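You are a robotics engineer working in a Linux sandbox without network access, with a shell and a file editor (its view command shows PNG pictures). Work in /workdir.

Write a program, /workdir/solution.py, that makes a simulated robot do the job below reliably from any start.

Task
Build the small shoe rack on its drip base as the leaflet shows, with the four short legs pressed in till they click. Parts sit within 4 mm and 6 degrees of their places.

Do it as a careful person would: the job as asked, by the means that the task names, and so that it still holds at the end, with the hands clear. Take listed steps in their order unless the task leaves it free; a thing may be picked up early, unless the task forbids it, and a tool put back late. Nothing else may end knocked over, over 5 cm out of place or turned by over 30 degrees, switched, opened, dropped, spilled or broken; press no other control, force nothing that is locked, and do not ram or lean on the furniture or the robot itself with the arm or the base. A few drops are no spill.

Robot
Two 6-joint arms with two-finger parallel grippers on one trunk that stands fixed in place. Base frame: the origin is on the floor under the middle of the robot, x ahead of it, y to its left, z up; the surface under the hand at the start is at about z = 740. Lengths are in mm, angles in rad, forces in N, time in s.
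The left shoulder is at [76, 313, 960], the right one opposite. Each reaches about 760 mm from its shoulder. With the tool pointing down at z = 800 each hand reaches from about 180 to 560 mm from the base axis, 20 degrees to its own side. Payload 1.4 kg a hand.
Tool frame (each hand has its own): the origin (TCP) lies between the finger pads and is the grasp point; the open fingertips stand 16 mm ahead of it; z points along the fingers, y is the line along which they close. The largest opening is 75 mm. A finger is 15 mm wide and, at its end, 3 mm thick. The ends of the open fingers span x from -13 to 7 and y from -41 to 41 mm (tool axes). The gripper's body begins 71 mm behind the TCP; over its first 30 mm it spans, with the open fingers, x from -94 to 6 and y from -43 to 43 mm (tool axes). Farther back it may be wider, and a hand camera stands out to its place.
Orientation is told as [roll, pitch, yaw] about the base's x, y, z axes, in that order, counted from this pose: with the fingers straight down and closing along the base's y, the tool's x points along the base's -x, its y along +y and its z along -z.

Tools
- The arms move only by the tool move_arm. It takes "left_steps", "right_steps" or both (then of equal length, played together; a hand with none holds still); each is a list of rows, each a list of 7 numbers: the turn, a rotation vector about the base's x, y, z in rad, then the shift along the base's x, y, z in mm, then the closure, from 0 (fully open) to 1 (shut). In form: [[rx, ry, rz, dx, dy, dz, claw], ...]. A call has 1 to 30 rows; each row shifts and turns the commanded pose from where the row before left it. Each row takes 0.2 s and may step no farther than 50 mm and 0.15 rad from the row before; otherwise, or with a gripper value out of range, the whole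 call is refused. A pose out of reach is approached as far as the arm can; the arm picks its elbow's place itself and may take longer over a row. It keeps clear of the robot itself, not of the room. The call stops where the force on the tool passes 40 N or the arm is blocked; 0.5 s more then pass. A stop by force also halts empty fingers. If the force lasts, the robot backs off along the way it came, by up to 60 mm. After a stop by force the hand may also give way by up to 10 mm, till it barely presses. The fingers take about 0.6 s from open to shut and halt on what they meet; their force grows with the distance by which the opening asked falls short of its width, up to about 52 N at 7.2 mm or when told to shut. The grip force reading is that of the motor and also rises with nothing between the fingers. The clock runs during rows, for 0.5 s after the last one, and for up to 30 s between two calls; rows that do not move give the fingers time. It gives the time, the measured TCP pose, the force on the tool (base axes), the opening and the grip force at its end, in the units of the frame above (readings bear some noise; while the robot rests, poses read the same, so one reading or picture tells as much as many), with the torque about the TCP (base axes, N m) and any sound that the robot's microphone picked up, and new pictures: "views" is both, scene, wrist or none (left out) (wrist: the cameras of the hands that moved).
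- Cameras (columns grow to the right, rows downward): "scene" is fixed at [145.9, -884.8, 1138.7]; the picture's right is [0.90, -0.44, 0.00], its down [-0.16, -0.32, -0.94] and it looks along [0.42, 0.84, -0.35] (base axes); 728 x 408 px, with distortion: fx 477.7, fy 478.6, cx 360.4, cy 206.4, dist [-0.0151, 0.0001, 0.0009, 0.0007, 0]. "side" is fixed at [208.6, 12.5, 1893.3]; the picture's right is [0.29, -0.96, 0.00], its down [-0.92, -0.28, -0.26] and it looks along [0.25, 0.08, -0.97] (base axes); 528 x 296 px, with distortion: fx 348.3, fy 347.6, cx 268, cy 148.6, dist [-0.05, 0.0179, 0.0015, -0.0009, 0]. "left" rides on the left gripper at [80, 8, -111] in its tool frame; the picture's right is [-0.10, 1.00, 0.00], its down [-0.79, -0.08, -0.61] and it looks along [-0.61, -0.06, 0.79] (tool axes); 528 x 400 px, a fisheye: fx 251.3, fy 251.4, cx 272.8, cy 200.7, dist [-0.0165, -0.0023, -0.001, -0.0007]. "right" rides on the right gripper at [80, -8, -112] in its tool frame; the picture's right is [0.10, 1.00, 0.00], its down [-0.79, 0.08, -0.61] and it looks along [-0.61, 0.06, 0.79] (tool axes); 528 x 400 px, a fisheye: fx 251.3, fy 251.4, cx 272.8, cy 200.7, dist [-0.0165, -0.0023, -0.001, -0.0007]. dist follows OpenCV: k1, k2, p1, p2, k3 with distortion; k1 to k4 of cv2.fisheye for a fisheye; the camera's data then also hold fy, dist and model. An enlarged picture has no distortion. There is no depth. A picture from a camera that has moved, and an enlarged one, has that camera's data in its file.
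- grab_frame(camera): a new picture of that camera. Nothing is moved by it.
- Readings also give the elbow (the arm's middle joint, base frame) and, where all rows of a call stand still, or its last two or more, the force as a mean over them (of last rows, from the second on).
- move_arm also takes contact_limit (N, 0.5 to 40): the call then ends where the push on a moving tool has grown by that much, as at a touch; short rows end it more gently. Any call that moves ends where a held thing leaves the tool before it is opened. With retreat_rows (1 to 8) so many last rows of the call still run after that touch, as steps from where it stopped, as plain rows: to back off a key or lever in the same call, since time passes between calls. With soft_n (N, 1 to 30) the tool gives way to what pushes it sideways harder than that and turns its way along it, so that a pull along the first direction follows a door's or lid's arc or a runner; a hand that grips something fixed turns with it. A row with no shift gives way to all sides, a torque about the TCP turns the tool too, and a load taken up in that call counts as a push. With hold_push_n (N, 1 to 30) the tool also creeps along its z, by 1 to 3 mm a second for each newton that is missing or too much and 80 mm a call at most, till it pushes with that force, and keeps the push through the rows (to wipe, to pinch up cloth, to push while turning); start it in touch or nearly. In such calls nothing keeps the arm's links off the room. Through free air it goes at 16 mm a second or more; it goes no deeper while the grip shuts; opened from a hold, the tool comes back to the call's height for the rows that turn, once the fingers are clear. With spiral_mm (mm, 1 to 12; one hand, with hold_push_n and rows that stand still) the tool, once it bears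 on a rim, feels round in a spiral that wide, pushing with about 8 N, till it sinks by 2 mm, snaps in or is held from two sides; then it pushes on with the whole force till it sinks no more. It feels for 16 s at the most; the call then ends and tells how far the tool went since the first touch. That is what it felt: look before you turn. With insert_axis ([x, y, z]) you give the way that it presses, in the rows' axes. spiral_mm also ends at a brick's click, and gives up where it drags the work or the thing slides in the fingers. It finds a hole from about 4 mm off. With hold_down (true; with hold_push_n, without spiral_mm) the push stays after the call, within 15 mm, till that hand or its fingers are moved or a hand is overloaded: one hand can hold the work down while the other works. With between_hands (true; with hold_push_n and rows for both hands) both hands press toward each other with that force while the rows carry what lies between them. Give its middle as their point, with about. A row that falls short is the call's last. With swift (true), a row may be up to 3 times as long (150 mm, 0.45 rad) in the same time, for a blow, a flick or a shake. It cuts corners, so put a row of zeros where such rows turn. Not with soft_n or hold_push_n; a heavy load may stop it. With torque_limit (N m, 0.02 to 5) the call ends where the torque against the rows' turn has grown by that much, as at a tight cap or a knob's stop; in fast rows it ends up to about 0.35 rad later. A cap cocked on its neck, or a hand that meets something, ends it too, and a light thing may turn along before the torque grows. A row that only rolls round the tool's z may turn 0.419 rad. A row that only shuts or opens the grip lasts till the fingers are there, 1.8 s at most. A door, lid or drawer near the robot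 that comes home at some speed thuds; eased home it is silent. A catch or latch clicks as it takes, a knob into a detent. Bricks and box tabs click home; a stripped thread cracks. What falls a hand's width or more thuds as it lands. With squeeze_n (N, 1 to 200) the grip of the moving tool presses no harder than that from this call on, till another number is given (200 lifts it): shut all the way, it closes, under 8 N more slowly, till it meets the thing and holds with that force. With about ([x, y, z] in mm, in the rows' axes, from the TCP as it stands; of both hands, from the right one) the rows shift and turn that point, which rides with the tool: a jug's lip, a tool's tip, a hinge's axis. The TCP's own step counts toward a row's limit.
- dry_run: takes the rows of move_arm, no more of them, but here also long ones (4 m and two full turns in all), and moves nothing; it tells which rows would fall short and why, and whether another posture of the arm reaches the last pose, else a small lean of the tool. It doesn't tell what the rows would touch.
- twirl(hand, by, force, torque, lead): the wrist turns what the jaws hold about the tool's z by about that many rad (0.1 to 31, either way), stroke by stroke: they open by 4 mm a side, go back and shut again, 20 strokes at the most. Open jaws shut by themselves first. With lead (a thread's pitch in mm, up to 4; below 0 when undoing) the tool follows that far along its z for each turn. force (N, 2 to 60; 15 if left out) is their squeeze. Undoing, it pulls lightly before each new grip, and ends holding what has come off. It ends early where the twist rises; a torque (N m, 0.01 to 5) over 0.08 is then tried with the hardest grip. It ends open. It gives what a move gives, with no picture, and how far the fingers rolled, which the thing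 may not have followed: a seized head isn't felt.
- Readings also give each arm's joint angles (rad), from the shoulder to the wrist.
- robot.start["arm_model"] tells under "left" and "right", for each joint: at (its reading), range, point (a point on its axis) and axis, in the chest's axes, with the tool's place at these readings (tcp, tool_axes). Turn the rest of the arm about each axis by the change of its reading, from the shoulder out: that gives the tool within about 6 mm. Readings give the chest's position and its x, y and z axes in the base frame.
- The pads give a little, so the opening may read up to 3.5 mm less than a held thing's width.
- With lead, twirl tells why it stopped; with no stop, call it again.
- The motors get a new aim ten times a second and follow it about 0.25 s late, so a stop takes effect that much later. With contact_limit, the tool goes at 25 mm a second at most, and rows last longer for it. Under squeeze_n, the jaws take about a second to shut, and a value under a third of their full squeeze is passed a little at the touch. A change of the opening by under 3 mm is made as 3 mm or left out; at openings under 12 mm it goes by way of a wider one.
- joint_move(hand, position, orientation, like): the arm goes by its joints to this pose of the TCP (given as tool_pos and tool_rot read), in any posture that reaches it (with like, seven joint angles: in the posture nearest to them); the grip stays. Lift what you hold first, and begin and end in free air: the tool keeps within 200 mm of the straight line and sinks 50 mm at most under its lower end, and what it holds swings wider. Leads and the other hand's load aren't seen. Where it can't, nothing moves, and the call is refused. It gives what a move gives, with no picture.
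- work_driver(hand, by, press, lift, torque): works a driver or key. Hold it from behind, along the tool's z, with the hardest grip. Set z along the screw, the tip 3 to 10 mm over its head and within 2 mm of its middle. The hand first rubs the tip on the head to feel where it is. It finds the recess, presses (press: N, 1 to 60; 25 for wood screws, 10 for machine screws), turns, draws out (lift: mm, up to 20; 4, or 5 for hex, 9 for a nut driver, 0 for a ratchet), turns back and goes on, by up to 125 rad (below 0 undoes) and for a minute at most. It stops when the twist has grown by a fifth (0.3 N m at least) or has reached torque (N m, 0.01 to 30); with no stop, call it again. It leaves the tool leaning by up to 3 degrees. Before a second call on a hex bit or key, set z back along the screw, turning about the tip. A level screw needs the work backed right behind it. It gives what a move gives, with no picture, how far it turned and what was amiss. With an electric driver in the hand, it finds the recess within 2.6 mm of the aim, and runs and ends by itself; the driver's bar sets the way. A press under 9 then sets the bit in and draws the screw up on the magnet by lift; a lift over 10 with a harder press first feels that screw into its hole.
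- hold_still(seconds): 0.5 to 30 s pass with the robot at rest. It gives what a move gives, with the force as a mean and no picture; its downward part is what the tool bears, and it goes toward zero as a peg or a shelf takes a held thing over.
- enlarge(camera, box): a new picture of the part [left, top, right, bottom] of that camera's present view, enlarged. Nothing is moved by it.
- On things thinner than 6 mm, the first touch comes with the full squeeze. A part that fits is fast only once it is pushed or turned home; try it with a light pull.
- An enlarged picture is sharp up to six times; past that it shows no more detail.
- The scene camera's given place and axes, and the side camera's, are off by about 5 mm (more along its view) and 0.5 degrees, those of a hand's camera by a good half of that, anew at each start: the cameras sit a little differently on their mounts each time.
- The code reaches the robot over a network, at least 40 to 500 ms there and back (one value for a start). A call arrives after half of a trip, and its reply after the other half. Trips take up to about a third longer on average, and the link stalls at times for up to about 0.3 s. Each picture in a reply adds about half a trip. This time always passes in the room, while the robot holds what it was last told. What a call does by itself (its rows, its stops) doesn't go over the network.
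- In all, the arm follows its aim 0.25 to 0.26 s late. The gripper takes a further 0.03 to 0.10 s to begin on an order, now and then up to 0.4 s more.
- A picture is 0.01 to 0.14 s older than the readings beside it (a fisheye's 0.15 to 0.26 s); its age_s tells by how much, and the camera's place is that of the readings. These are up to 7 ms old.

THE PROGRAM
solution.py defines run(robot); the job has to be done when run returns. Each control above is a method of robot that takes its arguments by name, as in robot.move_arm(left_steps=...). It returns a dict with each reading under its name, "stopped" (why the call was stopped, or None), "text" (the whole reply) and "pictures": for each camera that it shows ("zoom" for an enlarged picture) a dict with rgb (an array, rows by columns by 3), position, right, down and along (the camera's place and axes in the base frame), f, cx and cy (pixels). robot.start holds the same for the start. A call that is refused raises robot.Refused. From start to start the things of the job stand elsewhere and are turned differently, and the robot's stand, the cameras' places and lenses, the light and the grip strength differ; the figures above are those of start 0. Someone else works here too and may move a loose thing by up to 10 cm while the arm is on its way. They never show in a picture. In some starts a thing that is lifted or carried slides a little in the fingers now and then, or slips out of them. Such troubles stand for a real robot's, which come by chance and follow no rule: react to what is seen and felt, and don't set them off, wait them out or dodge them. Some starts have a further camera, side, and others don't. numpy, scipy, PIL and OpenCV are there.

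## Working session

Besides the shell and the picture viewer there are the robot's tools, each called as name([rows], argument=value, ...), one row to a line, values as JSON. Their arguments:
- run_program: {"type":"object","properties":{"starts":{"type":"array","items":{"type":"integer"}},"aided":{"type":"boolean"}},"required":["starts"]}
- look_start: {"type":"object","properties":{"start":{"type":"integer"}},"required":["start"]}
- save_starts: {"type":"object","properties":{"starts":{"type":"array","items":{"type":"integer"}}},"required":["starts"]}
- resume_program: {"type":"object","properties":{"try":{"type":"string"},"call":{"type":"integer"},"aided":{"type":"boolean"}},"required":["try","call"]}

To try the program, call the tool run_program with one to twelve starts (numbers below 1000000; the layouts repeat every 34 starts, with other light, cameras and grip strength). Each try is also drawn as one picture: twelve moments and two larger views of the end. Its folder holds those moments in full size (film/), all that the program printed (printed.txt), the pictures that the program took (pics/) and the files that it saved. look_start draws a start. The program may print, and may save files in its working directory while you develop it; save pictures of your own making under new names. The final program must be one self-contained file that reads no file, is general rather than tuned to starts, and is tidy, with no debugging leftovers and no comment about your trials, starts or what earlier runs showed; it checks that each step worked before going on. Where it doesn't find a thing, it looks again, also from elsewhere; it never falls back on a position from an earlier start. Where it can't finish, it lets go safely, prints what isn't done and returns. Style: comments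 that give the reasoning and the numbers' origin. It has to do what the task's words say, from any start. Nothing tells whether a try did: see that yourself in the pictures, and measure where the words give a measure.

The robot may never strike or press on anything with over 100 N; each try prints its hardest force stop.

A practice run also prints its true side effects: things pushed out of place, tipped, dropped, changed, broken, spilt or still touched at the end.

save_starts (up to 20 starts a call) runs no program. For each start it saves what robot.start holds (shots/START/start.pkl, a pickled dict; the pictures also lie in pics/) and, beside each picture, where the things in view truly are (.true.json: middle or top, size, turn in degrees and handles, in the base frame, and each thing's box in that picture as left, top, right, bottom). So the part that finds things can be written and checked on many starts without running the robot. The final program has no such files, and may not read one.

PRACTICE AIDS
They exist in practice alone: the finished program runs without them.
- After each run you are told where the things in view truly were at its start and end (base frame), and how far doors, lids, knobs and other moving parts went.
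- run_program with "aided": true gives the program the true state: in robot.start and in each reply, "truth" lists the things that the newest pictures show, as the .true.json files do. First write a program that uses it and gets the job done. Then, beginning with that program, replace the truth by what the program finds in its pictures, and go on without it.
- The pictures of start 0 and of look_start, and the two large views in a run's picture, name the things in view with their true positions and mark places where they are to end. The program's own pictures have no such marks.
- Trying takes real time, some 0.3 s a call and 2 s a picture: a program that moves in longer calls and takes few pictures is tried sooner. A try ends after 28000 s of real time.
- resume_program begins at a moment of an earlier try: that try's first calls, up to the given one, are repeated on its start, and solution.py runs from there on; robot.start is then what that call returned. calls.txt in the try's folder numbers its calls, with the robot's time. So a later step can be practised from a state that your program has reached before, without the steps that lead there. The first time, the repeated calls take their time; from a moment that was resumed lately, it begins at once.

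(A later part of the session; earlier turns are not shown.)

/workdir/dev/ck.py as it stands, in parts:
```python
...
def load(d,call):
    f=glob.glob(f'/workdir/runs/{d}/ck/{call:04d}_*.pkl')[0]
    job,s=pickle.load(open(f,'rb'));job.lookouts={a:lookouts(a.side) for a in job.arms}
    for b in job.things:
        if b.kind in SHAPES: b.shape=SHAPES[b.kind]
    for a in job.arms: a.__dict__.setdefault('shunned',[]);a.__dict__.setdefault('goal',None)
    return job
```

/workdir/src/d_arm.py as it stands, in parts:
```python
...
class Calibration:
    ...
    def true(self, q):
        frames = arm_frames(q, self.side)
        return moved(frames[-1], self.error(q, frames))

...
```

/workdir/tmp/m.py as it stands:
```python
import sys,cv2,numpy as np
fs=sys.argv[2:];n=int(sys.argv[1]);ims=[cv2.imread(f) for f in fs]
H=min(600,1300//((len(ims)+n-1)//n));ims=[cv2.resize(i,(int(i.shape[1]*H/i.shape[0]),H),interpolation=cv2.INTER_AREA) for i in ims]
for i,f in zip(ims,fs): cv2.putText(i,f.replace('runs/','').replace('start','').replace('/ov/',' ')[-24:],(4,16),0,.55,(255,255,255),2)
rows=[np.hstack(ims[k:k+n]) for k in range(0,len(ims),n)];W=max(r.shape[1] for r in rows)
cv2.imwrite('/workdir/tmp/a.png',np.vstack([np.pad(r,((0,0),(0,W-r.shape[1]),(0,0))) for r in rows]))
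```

```bash
cd /workdir; cat src/f_scene.py
```

```text
# ------------------------------------------------------------------------------------------------
# The table: what stands on it, where to look at it from, and how to get about over it.
# ------------------------------------------------------------------------------------------------
STANDING = spread(0.7, 0.7, 0, 0, 0, 0.2)  # a thing on the table, from one look to the next
NEW = spread(6, 9, 0, 0, 0, 3)             # a thing that was found by its colour
FALLEN = spread(3, 3, 3, 3, 3, 3)          # and a part that was found as an odd spot
SPOTS = np.mgrid[200:900:50, -600:601:50, TABLE + 20:TABLE + 21].reshape(3, -1).T
FITS, GONE = 0.55, 0.38  # share of a thing's edges that is found: about 0.7 in the right place, under 0.3 elsewhere


def kit():
    """The things that are sought beside the base, each with what stands in it, all about the origin."""
    def make(kind, parent=None, rel=None, sigma=None):
        return Body(kind, SHAPES[kind], parent, on_table(0, 0, 0) if rel is None else rel, sigma)

    holder, rest, leaflet = make("holder"), make("rest"), make("leaflet")
    parts = [make(kind, holder, shift(HOLDER_ROWS[kind], y, HOLDER_FLOOR), spread(0.3, 0.3, 0, 1, 1, 0))
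             for kind in ("leg", "post") for y in np.linspace(-SOCKET_Y, SOCKET_Y, 4)]
    parts += [make("handle", holder, shift(x, 0, HOLDER_FLOOR), spread(0.5, 0.5, 0, 0, 1, 0.3)) for x in HOLDER_ROWS["handle"]]
    rods = [make("rod", rest, shift((k - 2.5) * ROD_PITCH, 0, 23), spread(0.5, 1.5, 0, 0, 0, 0.1)) for k in range(6)]
    card = make("card", leaflet, pose(rot_y(29.7 * DEG), [0, 0, 46]))
    return [[holder] + parts, [rest] + rods] + [[make("bar")] for _ in range(4)] + [[leaflet, card]]


def lookouts(side):
    """Joint angles, well inside their ranges, at which the camera faces the table."""
    q = np.random.default_rng(0).uniform([-1.4, -0.9, 0.8, -0.6, -0.9, -1.7], [0.6, 1.0, 2.7, 1.38, 0.9, 1.7], (40000, 6))
    q[:, 0] *= SIDE[side]
    eyes = np.concatenate([forward(part, side) @ MOUNT[side] for part in np.split(q, 10)])
    clear = eyes[:, :3, :3] @ unit([0, -0.4, 1])  # the middle of the picture's part above the fingers
    x, y, z = eyes[:, :3, 3].T
    q = q[(clear[:, 2] < -0.25) & (x > 150) & (y * SIDE[side] > -120) & (z > TABLE + 130)]
    return q[stand_gap(q) > 30]


class Table:
    surveyed = False

    def __init__(self, robot):
        self.robot, self.things, self.base = robot, [], None
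        self.lost = []     # things, each with what stands in it, that are to be found again
        self.doubted = []  # places where a lost part seemed to be, but didn't show well or couldn't be taken
        self.arms = [Arm(robot, side) for side in SIDE]
        self.lookouts = {arm: lookouts(arm.side) for arm in self.arms}

    def other(self, arm):
        return self.arms[arm is self.arms[0]]

    def free_arms(self):
        return [arm for arm in self.arms if not arm.held]

    def obstacles(self, *but):
        return [b for b in self.things if b not in but and b.chain()[-1].kind != "hand"]

    def roots(self):
        """The things that stand on the table by themselves, and whose edges are fitted."""
        return [b for b in self.things if b.parent is None and b.sigma.any()]

    def family(self, body):
        return [b for b in self.things if body in b.chain()]

    # -- getting about ---------------------------------------------------------------------------
    def route(self, arm, T, opening=None):
        return plan_route(arm, arm.calibration.joints(T), self.obstacles(), self.other(arm), opening)

    def go(self, arm, T, opening=None):
        """Takes the tool to T by a free way; if there is none, the other arm first makes room. Empty fingers
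        get a new opening at the start, or else at the end if a thing is still near them."""
        if opening is not None and all(clearance(arm.balls(arm.q[None], width), self.obstacles())[0] > 7
                                       for width in np.linspace(arm.width, opening, 5)):
            arm.set_empty_fingers(opening)
        corners, other, arm.goal = self.route(arm, T), self.other(arm), arm.calibration.joints(T)
        if corners is None and not other.held:
            self.park(other)
            corners = self.route(arm, T)
        if corners is None:
            raise Trouble(f"no free way for the {arm.side} arm")
        arm.follow(eased(arm, corners), rest=2)
        if opening is not None:
            arm.set_empty_fingers(opening)

    def park(self, arm):
        corners = self.route(arm, arm.calibration.true(parked(arm))) if norm(arm.q - parked(arm)) > 0.15 else None
        if corners is not None:
            arm.follow(eased(arm, corners), rest=2)

    # -- looking ---------------------------------------------------------------------------------
    def screens(self, arm, *own):
        """Gives what may hide things from this arm's camera: all things, and the other arm as it is now."""
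        other = self.other(arm)
        arms = [Body("arm", Balls(other.balls(other.q[None], loaded=False)[0])), *own]
        return lambda: arms + [b for b in self.things if b.kind not in ("rest", "unknown")]

    def known(self):
        """The lines (a, b, c: a x + b y + c < 0 inside) 30 mm around all things, once all are found. The
        table's front edge may be nearer than that."""
        if not self.surveyed:
            return []
        corners = np.concatenate([b.corners()[:, :2] for b in self.roots()])
        return np.r_[ConvexHull(corners).equations - [0, 0, 30], [[-1, 0, corners[:, 0].min()]]]

    def picture(self, arm, points=None):
        """A new picture of this arm's camera; with points, an enlarged one of the room around them."""
        if points is None:
            picture = self.robot.grab_frame(camera=arm.side)["pictures"][arm.side]
        else:  # the 528 px span 170 mm or more: on a finer scale the shapes' own errors would show
            c = apply(inv(arm.eye.pose), points)
            pixels = arm.view.pixels(c)
            half = max(np.ptp(pixels, axis=0).max() / 2 + 12, np.clip(arm.view.focal[0] * 85 / norm(c).mean(), 44, 70))
            middle = np.clip((pixels.min(0) + pixels.max(0)) / 2, half, arm.view.size - half)
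            box = np.r_[middle - half, middle + half].astype(int).tolist()
            picture = self.robot.enlarge(camera=arm.side, box=box)["pictures"]["zoom"]
        return View(picture, arm.eye, self.screens(arm, arm.hand), self.known)

    def look(self, arms, focus=(), close=None):
        """Fits the hands, what they hold and the things in `focus` to new pictures. `close` gives sets of
        points of which enlarged pictures are taken as well. Returns, for each thing of which enough shows,
        the share of its edges that lie where they should."""
        fresh, views = [arm for arm in arms if not arm.has_looked or close is None], []
        before = {root: root.corners() for root in self.roots()}
        for arm in fresh:
            arm.view = self.picture(arm)
            views.append(arm.view)
            self.orient(arm)
        views += self.close_ups(arms, close()) if close else []
        for arm in arms:
            own = [view for view in views if view.eye is arm.eye]
            if any(view is not arm.view for view in own):
                locate(own, outlined(self.obstacles()), [arm.hand], tries=0)
        loose = list(focus) + [arm.grip for arm in arms if arm.held]
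        for body in loose:
            if body.kind == "bar" and body.parent is None and len(views) > 1:
                self.face_bar(body, views)
            self.fit_one(views, body)
        for arm in arms:
            if arm.held and len(arms) > 1:  # the other camera sees what this one can't tell
                locate(views, outlined(self.things), [arm.hand], tries=2)
                self.fit_one(views, arm.grip)
                hit, total = tally([view for view in views if view.eye is not arm.eye], [arm.held])
                if hit < (FITS + 0.05) * total:
                    self.widen(views, outlined(self.things), arm.hand, 2.5)
                locate(views, outlined(self.things), [arm.hand, arm.grip], tries=0, catch=9)
        shares = self.fit(arms, fresh, views, loose)
        for root, corners in before.items():
            if norm(root.corners() - corners).max() > 22:
                raise Trouble(f"the {root.kind} stands elsewhere than it seemed")
        return shares

    def close_ups(self, arms, sets):
        """Enlarged pictures of sets of points, best by a camera whose hand holds nothing; one does for all
        sets if they lie within 120 px."""
        views = []
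        for arm in sorted(arms, key=lambda arm: arm.held is not None):
            able = [arm.view.sees(points, self.things).all() and off_axis(arm, points) < 0.8 for points in sets]
            mine, sets = ([points for points, can in zip(sets, able) if can == want] for want in (True, False))
            if mine and np.ptp(arm.view.pixels(apply(inv(arm.eye.pose), np.concatenate(mine))), axis=0).max() < 120:
                mine = [np.concatenate(mine)]
            views += [self.picture(arm, points) for points in mine]
        return views

    def widen(self, views, shown, body, factor):
        """Seeks a body that fits badly farther around its home, and keeps the result if it is clearly better."""
        near, sigma, (hit, total) = body.rel, body.sigma, tally(views, shown)
        body.rel, body.sigma = body.home, sigma * factor
        locate(views, shown, [body], tries=4, blur=6)
        locate(views, shown, [body], tries=2)
        better, of = tally(views, shown)
        self.note_find(body, 'wide', hit, total, better / (of + 1e-9))
        if better - GONE * of > hit - GONE * total + max(6, 0.03 * total):
            body.home = near = body.rel
        body.rel, body.sigma = near, sigma

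    def fit_one(self, views, body):
        """Fits one thing by itself. A held one that doesn't fit nearby may have slid in the fingers."""
        shown = outlined(self.family(body))
        locate(views, shown, [body], tries=2)
        hit, total = tally(views, shown)
        if body.kind == "grip" and hit < (FITS - 0.05) * total:
            self.widen(views, shown, body, np.array([4, 1, 4, 1, 4, 1]))
        if body.kind == "grip" and shown[0].kind == "rod":  # only its ends tell where it lies along its length
            along = np.r_[shown[0].rel[:3, 1] / body.sigma[:3], 0, 0, 0]
            take_best(samples(views, shown), [body], [d * along for d in np.arange(-15, 16, 1.5)], 4, (2.0, 1.2))

    def orient(self, arm):
        """Fits the hand to its picture. A thing that isn't where it was is sought in the same picture."""
        world = outlined(self.obstacles())
        locate([arm.view], world, [arm.hand], blur=6 if arm.hand.sigma[3:].max() > 2 * DEG else 3)
        hit, total = tally([arm.view], world)
        if hit < FITS * total:
            self.widen([arm.view], world, arm.hand, 2.5)
        score = agreement(samples([arm.view], world))
        for root in self.roots():
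            hit, total = sum((score.get(b, 0) for b in self.family(root)), np.zeros(2))
            if total > 25 and hit < GONE * total and self.find(arm.view, self.family(root), around(root.pose)):
                arm.hand.rel = arm.hand.home
                locate([arm.view], world, [arm.hand, root])

    def fit(self, arms, fresh, views, loose):
        """The last fit of a look, of everything at once. The arms with a fresh picture learn from it."""
        things = outlined(self.things)
        free = [arm.hand for arm in arms] + list(dict.fromkeys(loose + self.roots()))
        covariance = np.linalg.inv(locate(views, things, free, tries=0, rounds=2))
        own = {body: covariance[6 * k:6 * k + 6, 6 * k:6 * k + 6] for k, body in enumerate(free)}
        for arm in arms:
            hit, total = tally([arm.view], outlined(self.obstacles()))
            self.note_find(arm.hand, 'fit', hit, total, 0)
            if arm in fresh and hit > GONE * total:
                arm.calibration.add(arm.q, arm.pose, own[arm.hand] * np.outer(arm.hand.sigma, arm.hand.sigma))
            arm.has_looked = True
        score = agreement(samples(views, things))
        for body in self.roots():
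            hit, total = sum((score.get(b, 0) for b in self.family(body)), np.zeros(2))
            shrink = np.clip(np.sqrt(np.diag(own[body])), 0.5, 1) if hit > FITS * total > 50 else 1
            body.put(None, body.rel, np.maximum(body.sigma * shrink, STANDING))
        for arm in self.arms:
            arm.grip.home = arm.grip.rel
        return {body: hit / total for body, (hit, total) in score.items() if total > 6}

    def lookout(self, arm, points, worth, field=0.92):
        """The tool pose, well clear of all else, from which the points are best seen within `field` rad of
        the camera's axis, with its worth. worth(places) gives that of each point from each camera place."""
        q, other = self.lookouts[arm], self.other(arm)
        eyes = arm.calibration.true(q) @ arm.eye.rel
        value = worth(eyes[:, :3, 3]) * np.exp(-0.04 * norm(q - arm.q))[:, None]
        for part in np.array_split(np.arange(len(q)), 8):
            value[part] *= in_sight((points - eyes[part, None, :3, 3]) @ eyes[part, :3, :3], field)
        best = np.argsort(-value.sum(1))[:min(1200, value.any(1).sum())]
        balls = arm.balls(q[best], 0) + [0, 0, 0, 30]
        best = best[clearance(balls, self.obstacles(), other.balls(other.q[None])[0]) > 10][:80]
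        screens = self.screens(arm)()
        total, k = max(((value[k] @ ~hidden(eyes[k, :3, 3], points, screens), k) for k in best), default=(0, 0))
        return total, arm.calibration.true(q[k])

    # -- finding ---------------------------------------------------------------------------------
    def sightings(self, view, family, region):
        """Where a thing, with what stands in it, fits a view, the best place first. Gives for each the worth,
        whether the edges of all its parts fit, and the pose."""
        root, results = family[0], []
        before, self.things = (self.things, root.rel, root.sigma), list(dict.fromkeys(self.things + family))
        root.rel = on_table(0, 0, 0)
        for score, T in scan(view, family, region, 6):
            if root.kind in ("base", "rest") and T[:3, 0] @ before[1][:3, 0] < 0:  # both ends look alike
                T = T @ pose(rot_z(np.pi))
            root.put(None, T @ on_table(0, 0, 0), NEW)
            locate([view], outlined(family), [root], rounds=1)
            found = agreement(samples([view], outlined(family))).values()
            hit, total = sum(found, np.zeros(2))
            self.note_find(root, score, hit, total, min((h / t for h, t in found if t > 10), default=0))
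            if hit > (GONE + 0.05) * total > 12:
                fits = hit > FITS * total and all(h > GONE * t for h, t in found if t > 10)
                fits &= root.kind != "leaflet" or score > 0.8  # its print is full of edges
< truncated lines 253-260 >
...for _, fits, T in self.sightings(view, family, region):
            if fits:
                self.things = list(dict.fromkeys(self.things + family))
                family[0].put(None, T, NEW)
                family[0].facing = 0
                return True
        return False

    def note_find(self, *a):
        pass

    def face_bar(self, bar, views):
        """Tells to which side a bar's pockets open, by fitting it both ways round. Earlier looks count too."""
        start, sigma, results = bar.rel, bar.sigma, []
        for yaw, earlier in ((0, bar.facing), (np.pi, 0)):
            bar.put(None, start @ pose(rot_z(yaw)), NEW / 2)
            locate(views, [bar], [bar], tries=2)
            hit, total = tally(views, [bar])
            results.append((hit - 0.5 * total + earlier, bar.rel))
        self.note_find(bar, 'face', results[0][0], results[1][0], bar.facing)
        bar.put(None, max(results, key=lambda r: r[0])[1], sigma)
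        bar.facing = abs(results[0][0] - results[1][0])

    def recentre(self):
        """The first picture sets the things' axes no better than that hand's readings. This moves all things
        together, over the table, to where the looks of both arms agree best with their readings."""
        both = [(arm.calibration, arm.calibration.sway()) for arm in self.arms]
        change = -np.linalg.solve(sum(A.T @ c.inverse @ A for c, A in both), sum(A.T @ c.weights for c, A in both))
        for body in self.obstacles():
            if body.parent is None:
                body.put(None, pose(rot_z(change[2]), [*change[:2], 0]) @ body.rel, body.sigma)
        for arm in self.arms:
            arm.calibration.follow_room(change)
            arm.reckon()

    def anchor(self, arm):
        """An arm's first look may be 6 degrees off. It is fitted to the base, which can't be mistaken."""
        base, view = Body("base", SHAPES["base"], None, on_table(0, 0, 0)), View(arm.view.lens, arm.eye, lambda: [arm.hand])
        for score, T in scan(view, [base], WHOLE_TABLE, 1):
            base.put(None, T @ base.rel, 8 * NEW)
            view.screens = lambda: [arm.hand, base]
            refine(samples([view], [base]), [base, arm.hand], 18, (9, 7, 5, 4, 3, 2))
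            locate([view], [base], [base, arm.hand], tries=0, rounds=3)
            hit, total = tally([view], [base])
            self.note_find(base, score, hit, total, 0)
            if hit > FITS * total > 70:
                if self.base is None:
                    self.base = base
                    self.things.append(base)
                    base.put(None, base.rel, STANDING)
                twin = max(base.pose @ TWINS["base"], key=lambda T: T[:3, 0] @ self.base.pose[:3, 0])
                arm.hand.rel = self.base.pose @ inv(twin) @ arm.pose
                return True
        arm.reckon()
        return False

    def go_look(self, arms, points, weights, past, field=0.92):
        """Takes a picture of the points, and if possible of the base, from a place unlike the past ones."""
        if self.base:
            corners = apply(self.base.pose, np.mgrid[-180:181:180, -95:96:95, 20:21].reshape(3, -1).T)
            points = np.r_[points, corners]
            weights = np.r_[weights / weights.sum(), np.full(9, 0.03 if arms[0].calibration.looks else 1)]
            field = np.r_[np.full(len(points) - 9, field), np.full(9, 0.92)]

        def worth(eyes):
            return weights * overlook(eyes, points) * np.clip(cdist(eyes, past).min(1, keepdims=True) / 80, 0.1, 1)

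        (total, T), arm = max(((self.lookout(arm, points, worth, field), arm) for arm in arms), key=lambda r: r[0][0])
        if total > 0:
            self.go(arm, T, opening=0)
        arm.view = self.picture(arm)
        past.append(arm.eye.pose[:3, 3])
        return arm

    def confirm(self, family, T, past):
        """Has a close look at a place where a thing seemed to be. Returns the arm that looked."""
        root = family[0]
        root.put(None, T, NEW)
        points = np.concatenate([b.corners() for b in outlined(family)])
        arm = self.go_look(self.free_arms(), points, np.ones(len(points)), past, 0.65 if root.kind == "bar" else 0.85)
        self.orient(arm)
        views = [arm.view]
        if self.find(arm.view, family, around(T, 50)) and root.kind == "bar":
            views.append(self.picture(arm, root.corners()))
            self.face_bar(root, views)
            hit, total = tally(views, [root])
            self.note_find(root, 'confirm', hit, total, 0)
            if hit < (GONE + 0.1) * total:
                self.things.remove(root)
        self.fit([arm], [arm], views, [])
        return arm

    def seek(self, wanted, middle, width):
        """Looks at the spots seen the least, with each arm in turn, and follows up what shows there, till all
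        wanted things are found. They are likeliest within `width` of `middle`. A place that was looked at in
        vain counts for less. Returns what isn't found."""
        need, leads, tried, past, turns = likelihood(middle, width), [], [], [np.zeros(3)], itertools.cycle(self.free_arms())
        for count in range(18 + 3 * len(wanted)):
            first = {family[0].kind: family for family in wanted[::-1]}
            leads = [(worth, kind, T) for worth, kind, T in leads if kind in first and not any(covers(b, T) for b in self.roots())]
            best = max(leads, key=lambda lead: lead[0], default=[0])
            if best[0] > np.interp(count, (10, 25), (0.55, 0.4)) and all(arm.calibration.looks for arm in self.arms):
                tried.append(best[1:])
                leads = [(worth * 0.65 ** (kind == best[1] and alike(T, best[2])), kind, T) for worth, kind, T in leads]
                arm = self.confirm(first[best[1]], best[2], past)
            else:
                arm = self.go_look([next(turns)], SPOTS, need, past)
                if not (arm.calibration.looks or self.anchor(arm)):
                    continue
                self.orient(arm)
                self.fit([arm], [arm], [arm.view], [])
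            for family in wanted:  # the leaflet is only to be kept clear of, and needs no close look
                if family[0].kind == "leaflet" and family[0] not in self.things:
                    self.find(arm.view, family, WHOLE_TABLE)
            wanted = [family for family in wanted if family[0] not in self.things]
            if not wanted:
                break
            need *= 1 - 0.8 * arm.view.sees(SPOTS, self.things) * overlook(arm.eye.pose[None, :3, 3], SPOTS)[0]
            for kind, family in {family[0].kind: family for family in wanted}.items():
                found = self.sightings(arm.view, family, WHOLE_TABLE)
                leads += [(worth * 0.87 ** sum(k == kind and alike(T, U) for k, U in tried), kind, T)
                          for n, (worth, _, T) in enumerate(found) if not any(alike(T, better[2]) for better in found[:n])]
        return [family[0] for family in wanted]

    @contextlib.contextmanager
    def keeping_off(self, *boxes):
        """Meanwhile the hands keep out of these boxes over the table, in which unknown things may be."""
        unknown = Body("unknown", block_shape(*boxes), None, on_table(0, 0, 0))
        self.things.append(unknown)
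        try:
            yield
        finally:
            self.things.remove(unknown)

    def survey(self):
        """Finds all things. Till then the hands keep over the posts' height, and off the leaflet's side."""
        with self.keeping_off(([150, -900, 0], [1200, 900, 140]), ([560, -900, 0], [1200, 900, 270])):
            missing = self.seek(kit(), [500, 0], 260)
        if missing and missing[0].kind != "leaflet":
            raise DeadEnd(f"the {missing[0].kind if self.base else 'base'} can't be found")
        self.recentre()
        self.surveyed = True

    # -- finding again ---------------------------------------------------------------------------
    def overview(self, points, weights, past, enlarged=False):
        """A look by a free arm from a lookout. Its views stay true when the arm moves on."""
        arm = self.go_look(self.free_arms(), points, weights, past, 0.7 if enlarged else 0.92)
        self.orient(arm)
        views = [arm.view] + (self.close_ups([arm], [points]) if enlarged else [])
        self.fit([arm], [arm], views, [])
        hand = Body("hand", arm.hand.shape, None, arm.pose)
        eye = Body("eye", None, hand, arm.eye.rel)
        eye.wood = arm.eye.wood
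        return [View(view.lens, eye, self.screens(arm, hand), self.known) for view in views]

    def unlikeliness(self, part):
        """How much more of its edges a part has to show at its pose, because it would float there, or lie
        inside other things by more than a socket's depth, or because that place has disappointed before."""
        balls = placed(part.pose[None], part.shape.balls).swapaxes(0, 1)
        gaps = clearance(balls, [b for b in self.obstacles(part) if b.kind != "unknown"])
        doubts = sum(cdist(balls[:, 0, :3], apply(T, part.shape.balls[:, :3])).min(1).mean() < 8 for T in self.doubted[-8:])
        return 0.01 * max(gaps.min() - 3, 0) + 0.5 * (gaps < -5).mean() ** 2, 0.05 * min(doubts, 4)

    def fit_fallen(self, part, views, starts):
        """Fits a part from each of these poses, a bar also turned over. Returns the best fit's pose, its worth
        and its lead over the other ways round."""
        middle, results = (part.shape.low + part.shape.high) / 2, []
        flips = [(1, 1, 1), (1, -1, -1), (-1, 1, -1), (-1, -1, 1)][:4 if part.kind == "bar" else 1]
        for T, flip in itertools.product(starts, flips):
            part.put(None, T @ pose(np.diag(flip), middle - middle * flip), FALLEN)
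            locate(views, [part], [part], tries=2)
            hit, total = tally(views, [part])
            self.note_find(part, 'fallen', hit, total, sum(self.unlikeliness(part)))
            results.append((hit - (GONE + sum(self.unlikeliness(part))) * total, part.pose))
        worth, T = max(results, key=lambda r: r[0])
        return T, worth, worth - max((w for w, U in results if len(flips) > 1 and norm(way(T, U)[3:]) > 1), default=0)

    def hunt(self, part, seats):
        """Seeks a part that may lie in any way, first around where it was, or that has dropped into one of the
        seats. What looks like it is looked at closely, till it fits from two sides; the longer the search,
        the less well it has to fit. Tells whether it was found."""
        guess, need = part.pose, likelihood(part.corners().mean(0)[:2], 60)
        above = skyline([b for b in self.obstacles() if b.kind != "unknown"])
        maps, views, past, promising, agreed = [], [], [np.zeros(3)], False, 0
        for count in range(26):
            part.rel = guess
            new = self.overview(part.corners(), np.ones(8), past, True) if promising else self.overview(SPOTS, need, past)
            need *= 1 - 0.6 * new[0].sees(SPOTS) * overlook(new[0].eye.pose[None, :3, 3], SPOTS)[0]
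            maps, views = maps[-2:] + [(new[0], odd_map(new[0], self.base))], views[-4:] + new
            self.things.append(part)
            starts = fallen_poses(maps, part.shape, above)[:1 if agreed else 4] + seats * (not agreed)
            found, worth, lead = self.fit_fallen(part, views, [guess] + starts)
            part.rel = found
            hit, total = tally(new, [part])
            fits = hit > (np.interp(count, (6, 18), (FITS, GONE + 0.08)) + self.unlikeliness(part)[0]) * total > 6
            if promising and not fits:
                self.doubted.append(guess)
            guess, agreed, promising = found, (agreed + fits) * promising, worth > 1.5
            self.note_hunt(part, maps, views, agreed, lead)
            if promising and agreed >= 2 and lead > 10:
                part.put(self.base, inv(self.base.pose) @ guess, FALLEN / 2)
                return True
            self.things.remove(part)
        return False

    def note_hunt(self, *a):
        pass

    def forget(self, body):
        self.lost.append(self.family(body))
        self.things = [b for b in self.things if b not in self.lost[-1]]

    def find_lost(self, slots):
        """A thing that stood on the table is sought standing, as someone may have moved it; a part also lying,
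        and in these slots."""
        while self.lost:
            family = self.lost[0]
            body, corners = family[0], np.concatenate([b.corners() for b in family])
            stood = body.parent is None and body.sigma.any()
            height = corners[:, 2].max() - TABLE if stood else BAR_HEIGHT
            with self.keeping_off(([*corners.min(0)[:2] - 100, 0], [*corners.max(0)[:2] + 100, height])):
                body.put(None, body.pose, body.sigma)
                last = body.pose
                if not stood or body.kind in ("leg", "post") or self.seek([family], last[:2, 3], 80):
                    body.rel = last
                    if body.kind not in LIFT or not self.hunt(body, [s.pose() for s in slots if s.kind == body.kind]):
                        raise DeadEnd(f"the {body.kind} can't be found")
            self.lost.pop(0)


def likelihood(middle, width):
    """For each of the spots on the table, how likely a thing is there."""
    return np.exp(-0.5 * (norm(SPOTS[:, :2] - middle) / width) ** 2) + 0.01


def outlined(bodies):
    return [b for b in bodies if len(b.shape.edges)]


def around(T, distance=125):
    """The region near a pose; by default, where a thing may be that someone has moved by up to 10 cm."""
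    return T[:2, 3] + [[-distance], [distance]]


def covers(body, T):
    """Whether a pose's origin lies over or under the body, or within 10 mm of that."""
    place = (inv(body.pose) @ T)[:2, 3]
    return ((place > body.shape.low[:2] - 10) & (place < body.shape.high[:2] + 10)).all()


def alike(A, B):
    """Whether two long things at these poses would stand in each other's way, one along the other."""
    across, along = abs((inv(A) @ B)[:2, 3])
    return across < 24 and along < 130 and abs(wrap(yaw_of(A) - yaw_of(B), np.pi)) < 30 * DEG


def off_axis(arm, points):
    """The angle from the axis of the arm's camera to the middle of the points."""
    return np.arccos(unit(apply(inv(arm.eye.pose), points).mean(0))[2])


def in_sight(c, field):
    """Which points, in the camera's axes, show well: off the picture's border and the shut fingers."""
    across, down = np.moveaxis(unit(c[..., :2]) * np.arctan2(norm(c[..., :2]), c[..., 2])[..., None], -1, 0)
    return (np.hypot(across, down) < field) & (abs(down) < 0.72) & (down < 0.9 * np.maximum(abs(across) - 0.15, 0) - 0.2)


def overlook(eyes, spots):
    """How well (0 to 1) each spot on the table is seen from each place: from near, and from above."""
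    distance = cdist(eyes, spots)
    steep = (eyes[:, 2:] - spots[:, 2]) / distance
    return np.clip((750 - distance) / 300, 0, 1) * np.clip((steep - 0.35) / 0.35, 0, 1)
```

```bash
cd /workdir; ls runs/041_start45/pics | tail -6; ls runs/041_start45/film; grep -n "^bar\|^  bar\| bar [0-9]" runs/036_start45/printed.txt | grep -v find | cut -c1-200 | head; grep -n "PLACED" runs/036_start45/printed.txt | cut -c1-200 | head
```

```text
993_zoom.json
993_zoom.png
998_left.json
998_left.png
999_right.json
999_right.png
00_0s.png
01_66s.png
02_130s.png
03_214s.png
04_335s.png
05_524s.png
06_722s.png
07_943s.png
08_1168s.png
09_1448s.png
10_1781s.png
11_2126s.png
379:    * PLACED bar 0.62 [ 0.  -0.2  0.5] [-0.3 -0.2  0.2]
423:    * PLACED bar 0.69 [0.4 0.5 0.2] [0.3 0.5 0.2]
379:    * PLACED bar 0.62 [ 0.  -0.2  0.5] [-0.3 -0.2  0.2]
423:    * PLACED bar 0.69 [0.4 0.5 0.2] [0.3 0.5 0.2]
```

```bash
cd /workdir; sed -n 345,430p runs/036_start45/printed.txt | grep -v "line\|shake\|settle\|open" | cut -c1-190 | head -50; ls runs/041_start45/ov/*.jpg | head -12
```

```text
CHECKPOINT call 133 t 330.8 pics 29 cpu 49
== bar cost 3.3 right [ 0.  0. 27.] z[ 0.   -0.5  -0.87] 
    [136] go r [311.8 50.0 815.0] err [0.7 0.3 -0.7 0.0 0.1 0.1] q [0.88 0.55 1.84 0.35 0.34 0.61] t 341.5
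      find hand fit [314.  49.] -89 hit 355/483 worst 0.00
  [137] look17 x1 r[1.6 -0.9 -1.8 -0.1 0.1 -0.1] bar:0.70[0.7 0.6 0.0 0.0 0.0 -0.0] base:0.69[0.1 0.1 0.0 0.0 0.0 0.0] 0.8s
    [143] go r [508.3 -226.9 848.8] err [-0.8 -0.1 -1.1 -0.5 0.3 0.1] q [ 0.18  0.51  1.75  0.38 -0.05 -0.11] t 357.5
    [146] go l [432.1 -126.1 911.0] err [2.2 1.1 2.0 -0.2 -0.3 0.3] q [-0.68  0.93  0.89  0.76 -0.65 -0.13] t 367.7
      find hand fit [ 510. -226.] -176 hit 314/436 worst 0.00
      find hand fit [ 434. -126.] 134 hit 249/379 worst 0.00
  [149] look18 x3 r[0.8 0.4 1.6 0.2 0.2 0.1] l[-0.6 -0.8 -0.6 0.2 0.1 0.0] leg:0.79[-0.5 -0.1 0.1 0.0 0.0 -0.0] leg:0.75[-0.5 -0.1 0.0 0.2 -0.0 -0.0] base:0.57[-0.5 -0.1 0.0 0.0 0.0 -0.0] he
    * bar [ 0.7 -0.6 34. ] [ 0.8 -0.6 34. ] -> [ 1.6 -0.8 35.1] [ 1.6 -0.8 36.1]
    * in [-0.1  0.3  0. ] [ 0.   0.3 -0.1]
    [154] relax r [-0.1 0.4 0.7 -0.1 0.1 0.0] bias [1.9 1.0 2.4 -0.1 -0.4 0.0] F [ 1. -1. -1.]
      find hand fit [ 510. -228.] -176 hit 363/514 worst 0.00
      find hand fit [ 434. -125.] 134 hit 161/504 worst 0.00
  [159] look19 x3 r[-0.1 -0.2 -0.3 -0.0 0.0 -0.1] l[0.6 0.8 0.6 -0.2 -0.1 -0.0] leg:-1.00[-0.1 -0.1 -0.1 -0.0 -0.0 0.0] leg:-1.00[-0.1 -0.1 -0.0 -0.2 0.1 0.0] bar:0.62[-0.2 -0.3 0.3 -0.1 0.2
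    * PLACED bar 0.62 [ 0.  -0.2  0.5] [-0.3 -0.2  0.2]
CHECKPOINT call 159 t 384.3 pics 36 cpu 55
== bar cost 0.9 left [ 0.  0. 27.] z[ 0.    0.5  -0.87] 
    [162] go l [548.4 147.6 807.0] err [-0.1 0.2 1.2 -0.0 -0.1 0.2] q [-0.35  0.8   1.43  0.45  0.25  0.41] t 397.1
      find base 0.35 [492.  -7.] 94 hit 39/111 worst 0.23
      find base 0.35 [494. -32.] 94 hit 37/88 worst 0.19
      find base 0.35 [497. -70.] 94 hit 83/114 worst 0.72
      find base 0.33 [492.  -7.] 94 hit 37/110 worst 0.22
      find base 0.33 [526. -68.] 94 hit -7/128 worst -0.15
      find base 0.32 [547. -24.] 94 hit -10/140 worst -0.39
      find hand fit [549. 148.] -172 hit 403/529 worst 0.00
  [163] look20 x1 l[1.1 0.6 1.6 -0.2 0.3 -0.0] bar:0.76[1.7 -0.0 0.0 0.0 0.0 0.1] base:0.73[0.7 -0.5 0.0 0.0 0.0 -0.0] 1.6s
    [171] go l [486.6 82.4 850.5] err [0.6 0.3 1.4 0.1 -0.1 0.3] q [-0.53  0.63  1.55  0.53  0.31  0.53] t 417.8
    [174] go r [466.7 -46.7 955.2] err [1.5 0.6 0.6 0.2 0.0 -0.0] q [0.34 0.44 1.59 0.48 0.86 0.6 ] t 428.2
      find hand fit [487.  81.] -176 hit 293/376 worst 0.00
      find hand fit [467. -44.] -117 hit 141/198 worst 0.00
  [177] look21 x3 l[-0.1 -0.8 -0.8 -0.0 0.0 -0.0] r[-0.7 1.8 0.2 -0.1 0.0 0.0] leg:0.70[0.4 0.4 0.1 0.1 -0.0 0.1] leg:0.80[0.2 0.4 -0.0 -0.1 -0.0 0.1] base:0.53[0.3 0.2 0.0 0.0 0.0 0.1] held
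    * bar [ 0.8  0.1 34.7] [ 1.1  0.1 33.9] -> [ 1.7 -0.4 34.1] [ 2.  -0.4 33.6]
    * in [ 0.6 -0.9  0. ] [ 0.4 -0.9  0.6]
    [185] relax l [0.3 -0.1 0.5 -0.1 -0.0 -0.1] bias [2.2 -1.8 4.8 0.4 -1.0 -0.4] F [-1.  0. -1.]
      find hand fit [468.  79.] -175 hit 398/521 worst 0.00
      find hand fit [468. -46.] -117 hit 76/299 worst 0.00
  [190] look22 x3 l[-0.1 0.5 -0.6 0.2 0.1 0.1] r[0.7 -1.8 -0.2 0.1 -0.0 -0.0] leg:-1.00[0.4 0.3 -0.1 -0.1 0.0 -0.0] leg:-1.00[0.4 0.3 0.0 0.1 -0.1 -0.0] bar:0.69[-0.0 0.2 0.2 0.0 0.2 0.1] ba
    * PLACED bar 0.69 [0.4 0.5 0.2] [0.3 0.5 0.2]
CHECKPOINT call 190 t 454.5 pics 43 cpu 62
== rod cost 0.7 right [-0. -1.  3.] z[ 0.    0.34 -0.94] 
    [193] go r [451.7 -322.7 797.8] err [-0.6 -0.5 0.1 0.0 0.4 -0.3] q [-0.06  0.53  1.92  0.37  0.04  0.09] t 469.0
      find hand fit [ 452. -323.] -176 hit 475/642 worst 0.00
  [194] look23 x1 r[1.0 0.4 0.3 0.0 -0.2 0.0] rest:-1.00[-0.6 -0.7 0.0 0.0 0.0 -0.0] rod:0.64[-0.9 -0.8 0.0 0.0 0.0 -0.0] base:0.86[-0.2 0.2 0.0 0.0 0.0 0.1] 0.8s
runs/041_start45/ov/023_0.jpg
runs/041_start45/ov/024_0.jpg
runs/041_start45/ov/024_1.jpg
runs/041_start45/ov/024_2.jpg
runs/041_start45/ov/024_3.jpg
runs/041_start45/ov/025_0.jpg
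runs/041_start45/ov/025_1.jpg
runs/041_start45/ov/025_2.jpg
runs/041_start45/ov/026_0.jpg
runs/041_start45/ov/026_1.jpg
runs/041_start45/ov/026_2.jpg
runs/041_start45/ov/027_0.jpg
```

```bash
cd /workdir; python3 tmp/m.py 3 runs/036_start45/ov/022_0.jpg runs/036_start45/ov/022_1.jpg runs/036_start45/ov/022_2.jpg runs/041_start45/ov/024_0.jpg runs/041_start45/ov/024_1.jpg runs/041_start45/ov/024_2.jpg runs/041_start45/ov/024_3.jpg runs/041_start45/ov/025_1.jpg runs/041_start45/ov/025_2.jpg; ls runs/041_start45/pics | sort -n | grep png | head -12 | tr '\n' ' '
```

```text
228_zoom.png 232_right.png 243_right.png 244_left.png 245_zoom.png 246_zoom.png 255_right.png 256_zoom.png 257_zoom.png 263_right.png 264_left.png 265_zoom.png 
```

View /workdir/tmp/a.png

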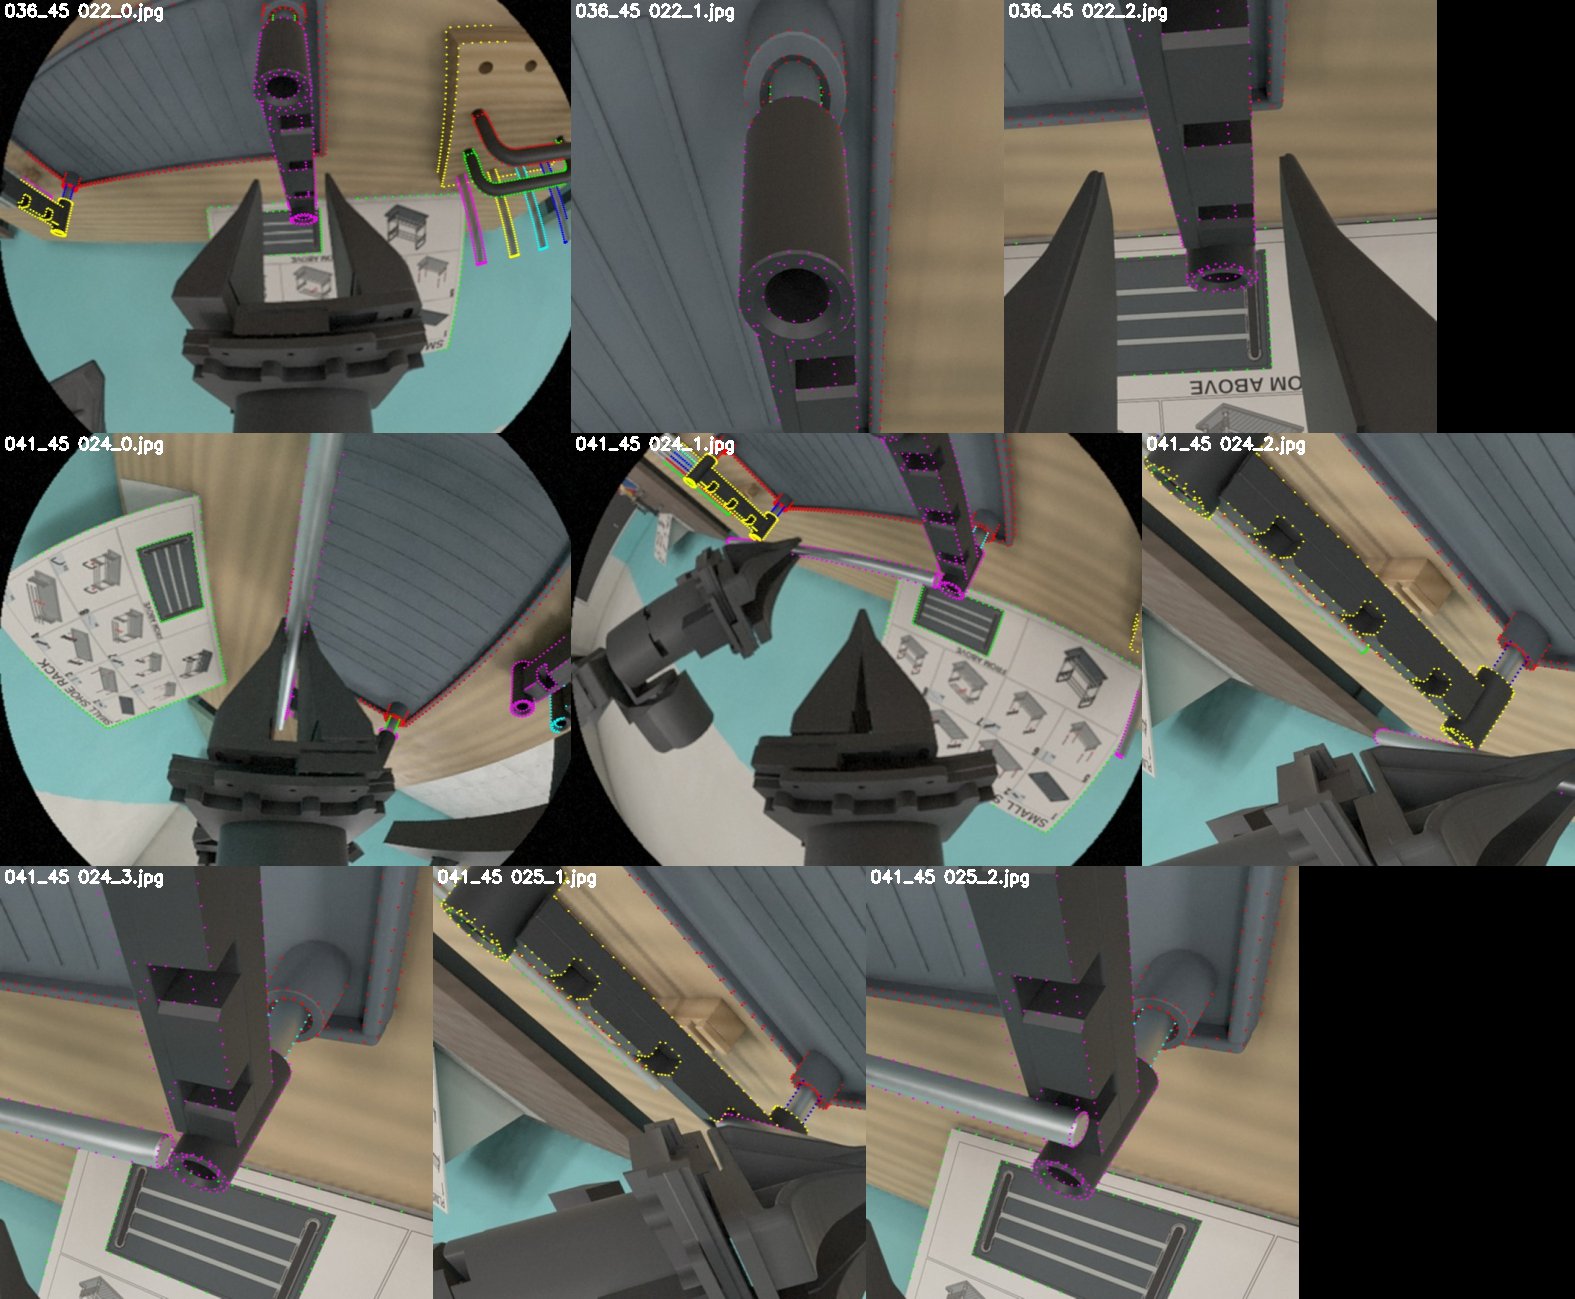

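```bash
cd /workdir; python3 tmp/m.py 3 runs/036_start45/ov/005_0.jpg runs/036_start45/ov/004_0.jpg runs/036_start45/ov/004_1.jpg runs/036_start45/ov/020_0.jpg runs/036_start45/ov/021_0.jpg runs/036_start45/ov/021_1.jpg runs/036_start45/ov/021_2.jpg; python3 - <<E
import json,glob
for f in sorted(glob.glob('/workdir/shots/11/pics/*.true.json'))[:1]:
    for t in json.load(open(f)): 
        if 'bar' in str(t.get('name','')): print({k:t[k] for k in t if k!='box'})
E
cat dev/hooks.py | head -120
```

```text
import os
os.environ['OMP_NUM_THREADS']=os.environ['OPENBLAS_NUM_THREADS']='1'
from wrap import *
import re
cv2.setNumThreads(1)
S=dict(n=0,calls=0,t=0,pics=0)
class Spy:
    def __init__(s,r): s.r=r;s.start=r.start;s.Refused=r.Refused
    def __getattr__(s,k):
        def f(**kw):
            S['calls']+=1
            try: r=getattr(s.r,k)(**kw)
            except s.Refused as x: print(f"   [{S['calls']}] !! REFUSED {k} {x}");raise
            S['pics']+=len(r.get('pictures') or {})
            if 'time' in r: S['t']=r['time']
            odd=[l for l in r['text'].split('\n') if not re.match(r'(time|left|right|chest|stops so|truth|picture|\s*$)',l)]
            if odd and k in('move_arm','joint_move'): print(f"   [{S['calls']}] !!",' | '.join(odd)[:400])
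            return r
        return f
def hook(cls,name):
    def deco(g):
        f=getattr(cls,name);setattr(cls,name,lambda self,*a,**k:g(f,self,*a,**k))
    return deco
V=[]
@hook(Table,'picture')
def _(f,self,arm,points=None):
    v=f(self,arm,points);V.append(v);return v
def fmt(v): return '['+' '.join(f'{x:.1f}' for x in v)+']'
def record(self,**more):
    S['n']+=1;os.makedirs('ov',exist_ok=True);idx={b:i for i,b in enumerate(self.things)}
    pickle.dump(dict(arms=[dict(side=a.side,hand=a.pose,eye=a.eye.rel,width=a.width,q=a.q,held=idx.get(a.held),grip=a.grip.rel,sigma=a.hand.sigma,looks=list(a.calibration.looks)) for a in self.arms],
        things=[(b.kind,b.pose,idx.get(b.parent),b.sigma) for b in self.things],pics=[(int(v.eye is self.arms[1].eye),{**v.lens,'rgb':cv2.imencode('.png',v.lens['rgb'])[1]}) for v in V],**more),open(f"ov/{S['n']:03d}.pkl",'wb'))
    for i,v in enumerate(V): cv2.imwrite(f"ov/{S['n']:03d}_{i}.jpg",overlay(v,self.things,1.5 if v.model else 1.1),[cv2.IMWRITE_JPEG_QUALITY,90])
    V.clear()
@hook(Table,'look')
def _(f,self,arms,focus=(),*a,**k):
    P=[x.pose.copy() for x in arms];before={b:b.pose.copy() for b in list(focus)+[self.base]};t0=time.process_time()
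    r=f(self,arms,focus,*a,**k);n=len(V);record(self,before=P)
    print(f"  [{S['calls']}] look{S['n']} x{n}",*[x.side[0]+fmt(way(T,x.pose)*D6) for x,T in zip(arms,P)],' '.join(f"{b.kind}:{r.get(b,-1):.2f}{fmt(untwist(inv(T)@b.pose)*D6)}" for b,T in before.items()),
          *[f"held {r.get(x.held,-1):.2f}{fmt(untwist(x.grip.rel)*D6)}" for x in self.arms if x.held],f'{time.process_time()-t0:.1f}s',flush=True)
    return r
@hook(Table,'go_look')
def _(f,self,*a,**k):
    arm=f(self,*a,**k);S['P']=arm.pose.copy();return arm
@hook(Table,'fit')
def _(f,self,arms,*a,**k):
    r=f(self,arms,*a,**k);P=S.pop('P',None)
    if P is not None:
        record(self,before=[P]);print(f"  [{S['calls']}] scout{S['n']}",arms[0].side[0],fmt(way(P,arms[0].pose)*D6),'known',[b.kind for b in self.roots()],f'cpu {time.process_time():.0f}',flush=True)
    return r
@hook(Table,'confirm')
def _(f,self,family,T,*a):
    print('  lead',family[0].kind,T[:2,3].round(),f'{yaw_of(T)/DEG:.0f}');return f(self,family,T,*a)
Table.note_find=lambda self,b,score,hit,total,worst:print(f"      find {b.kind} {score if isinstance(score,str) else round(float(score),2)} {b.pose[:2,3].round()} {yaw_of(b.pose)/DEG:.0f} hit {hit:.0f}/{total:.0f} worst {worst:.2f}")
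def compare(job):
    T=[b for b in truth_things(start_number()) if b.parent is None]
    for b in job.things:
        if b.parent is None and b.kind in('base','bar','holder','rest','leaflet'):
            t=min((t for t in T if t.kind==b.kind),key=lambda t:norm(t.pose[:3,3]-b.pose[:3,3]));print('   vs truth',b.kind,fmt((b.pose-t.pose)[:2,3]),f'{wrap(yaw_of(b.pose)-yaw_of(t.pose),np.pi if b.kind in("base","rest") else 2*np.pi)/DEG:.1f}')
@hook(Arm,'line')
def _(f,self,T,*a,**k):
    f(self,T,*a,**k);r=self.reply
    print(f"    [{S['calls']}] line {self.side[0]}",fmt(T[:3,3]),'err',fmt(way(T,self.pose)*D6),'F',np.round(r[self.side+'_ft_force'],0),k.get('force',''))
@hook(Arm,'shake')
def _(f,self,T,*a,**k):
    f(self,T,*a,**k);r=self.reply
    print(f"    [{S['calls']}] shake {self.side[0]}",fmt(T[:3,3]),'err',fmt(way(T,self.pose)*D6),'F',np.round(r[self.side+'_ft_force'],0),a)
@hook(Arm,'relax')
def _(f,self):
    P=self.pose.copy();b=self.bias;f(self);print(f"    [{S['calls']}] relax {self.side[0]}",fmt(way(P,self.pose)*D6),'bias',fmt(b*D6),'F',np.round(self.reply[self.side+'_ft_force'],0))
@hook(Arm,'set_opening')
def _(f,self,o):
    P=self.pose.copy();f(self,o);print(f"    [{S['calls']}] open {self.side[0]} {o:.0f} -> {self.width}",fmt(way(P,self.pose)*D6))
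@hook(Table,'go')
def _(f,self,arm,T,*a,**k):
    f(self,arm,T,*a,**k);print(f"    [{S['calls']}] go {arm.side[0]}",fmt(T[:3,3]),'err',fmt(way(T,arm.pose)*D6),'q',arm.q,'t',S['t'])
def start_number(): return int(os.getcwd().split('start')[-1])
def checkpoint(job):
    os.makedirs('ck',exist_ok=True)
    r=job.robot;keep=[(a,a.reply,a.view) for a in job.arms];job.__dict__.pop('views',None);lo=job.lookouts
    job.robot=job.lookouts=None
    for a in job.arms: a.robot=None;a.reply={k:x for k,x in a.reply.items() if k!='pictures'};a.view=View(a.view.lens,a.eye)
    pickle.dump((job,S),open(f"ck/{S['calls']:04d}_{S['t']:.1f}.pkl",'wb'))
    job.robot=r;job.lookouts=lo
    for a,rep,v in keep: a.robot=r;a.reply=rep;a.view=v
    print(f"CHECKPOINT call {S['calls']} t {S['t']} pics {S['pics']} cpu {time.process_time():.0f}",flush=True)
def restore(robot):
    t=robot.start['time']
    if not t: return None
    src=open('/workdir/dev/from.txt').read().split()[0]
    f=min(glob.glob(f'/workdir/runs/{src}_start{start_number()}/ck/*.pkl'),key=lambda f:abs(float(f[:-4].split('_')[-1])-t));print('RESTORE',f,t)
    job,s=pickle.load(open(f,'rb'));S.update(s);job.robot=Spy(robot);job.lookouts={a:lookouts(a.side) for a in job.arms}
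    for a in job.arms: a.robot=job.robot;a.__dict__.setdefault('shunned',[]);a.__dict__.setdefault('goal',None);a.view=View(a.view.lens,a.eye)
    job.__dict__.setdefault('doubted',[]);job.__dict__.setdefault('base_stays',any(s.part for s in job.steps[0]))
    for b in job.things:
        if b.kind in SHAPES: b.shape=SHAPES[b.kind]
    return job
@hook(Job,'next_step')
def _(f,self,*a,**k):
    checkpoint(self);return f(self,*a,**k)
@hook(Job,'recover')
def _(f,self,trouble):
    self.pending=(type(trouble).__name__,getattr(trouble,'body',None));checkpoint(self);self.pending=None;return f(self,trouble)
def _nh(self,part,maps,views,agreed,lead):
    (h,t)=tally(views,[part]);print(f"   hunt {part.kind} at {fmt(part.pose[:3,3])} z{fmt(part.pose[:3,2])} y{fmt(part.pose[:3,1])} hit {h:.0f}/{t:.0f} agreed {agreed} lead {lead:.0f} cpu {time.process_time():.0f}",flush=True)
    os.makedirs('hunt',exist_ok=True);n=len(glob.glob('hunt/*.jpg'))
    ims=[overlay(v,[part],1.3) for v in views[-2:]]+[cv2.resize(cv2.cvtColor(((maps[-1][1]+1)*127).astype(np.uint8),cv2.COLOR_GRAY2BGR),None,fx=2.6,fy=2.6)]
    mont(ims,3,f'hunt/{n:02d}.jpg')
Table.note_hunt=_nh
Job.note_inspect=lambda self,found:print('INSPECT',*[f"{b.kind[0]}{h/max(t,1e-6):.2f}/{t:.0f}" for b,(h,t) in found.items()],flush=True)Traceback (most recent call last):
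  File "<stdin>", line 4, in <module>
AttributeError: 'str' object has no attribute 'get'
```

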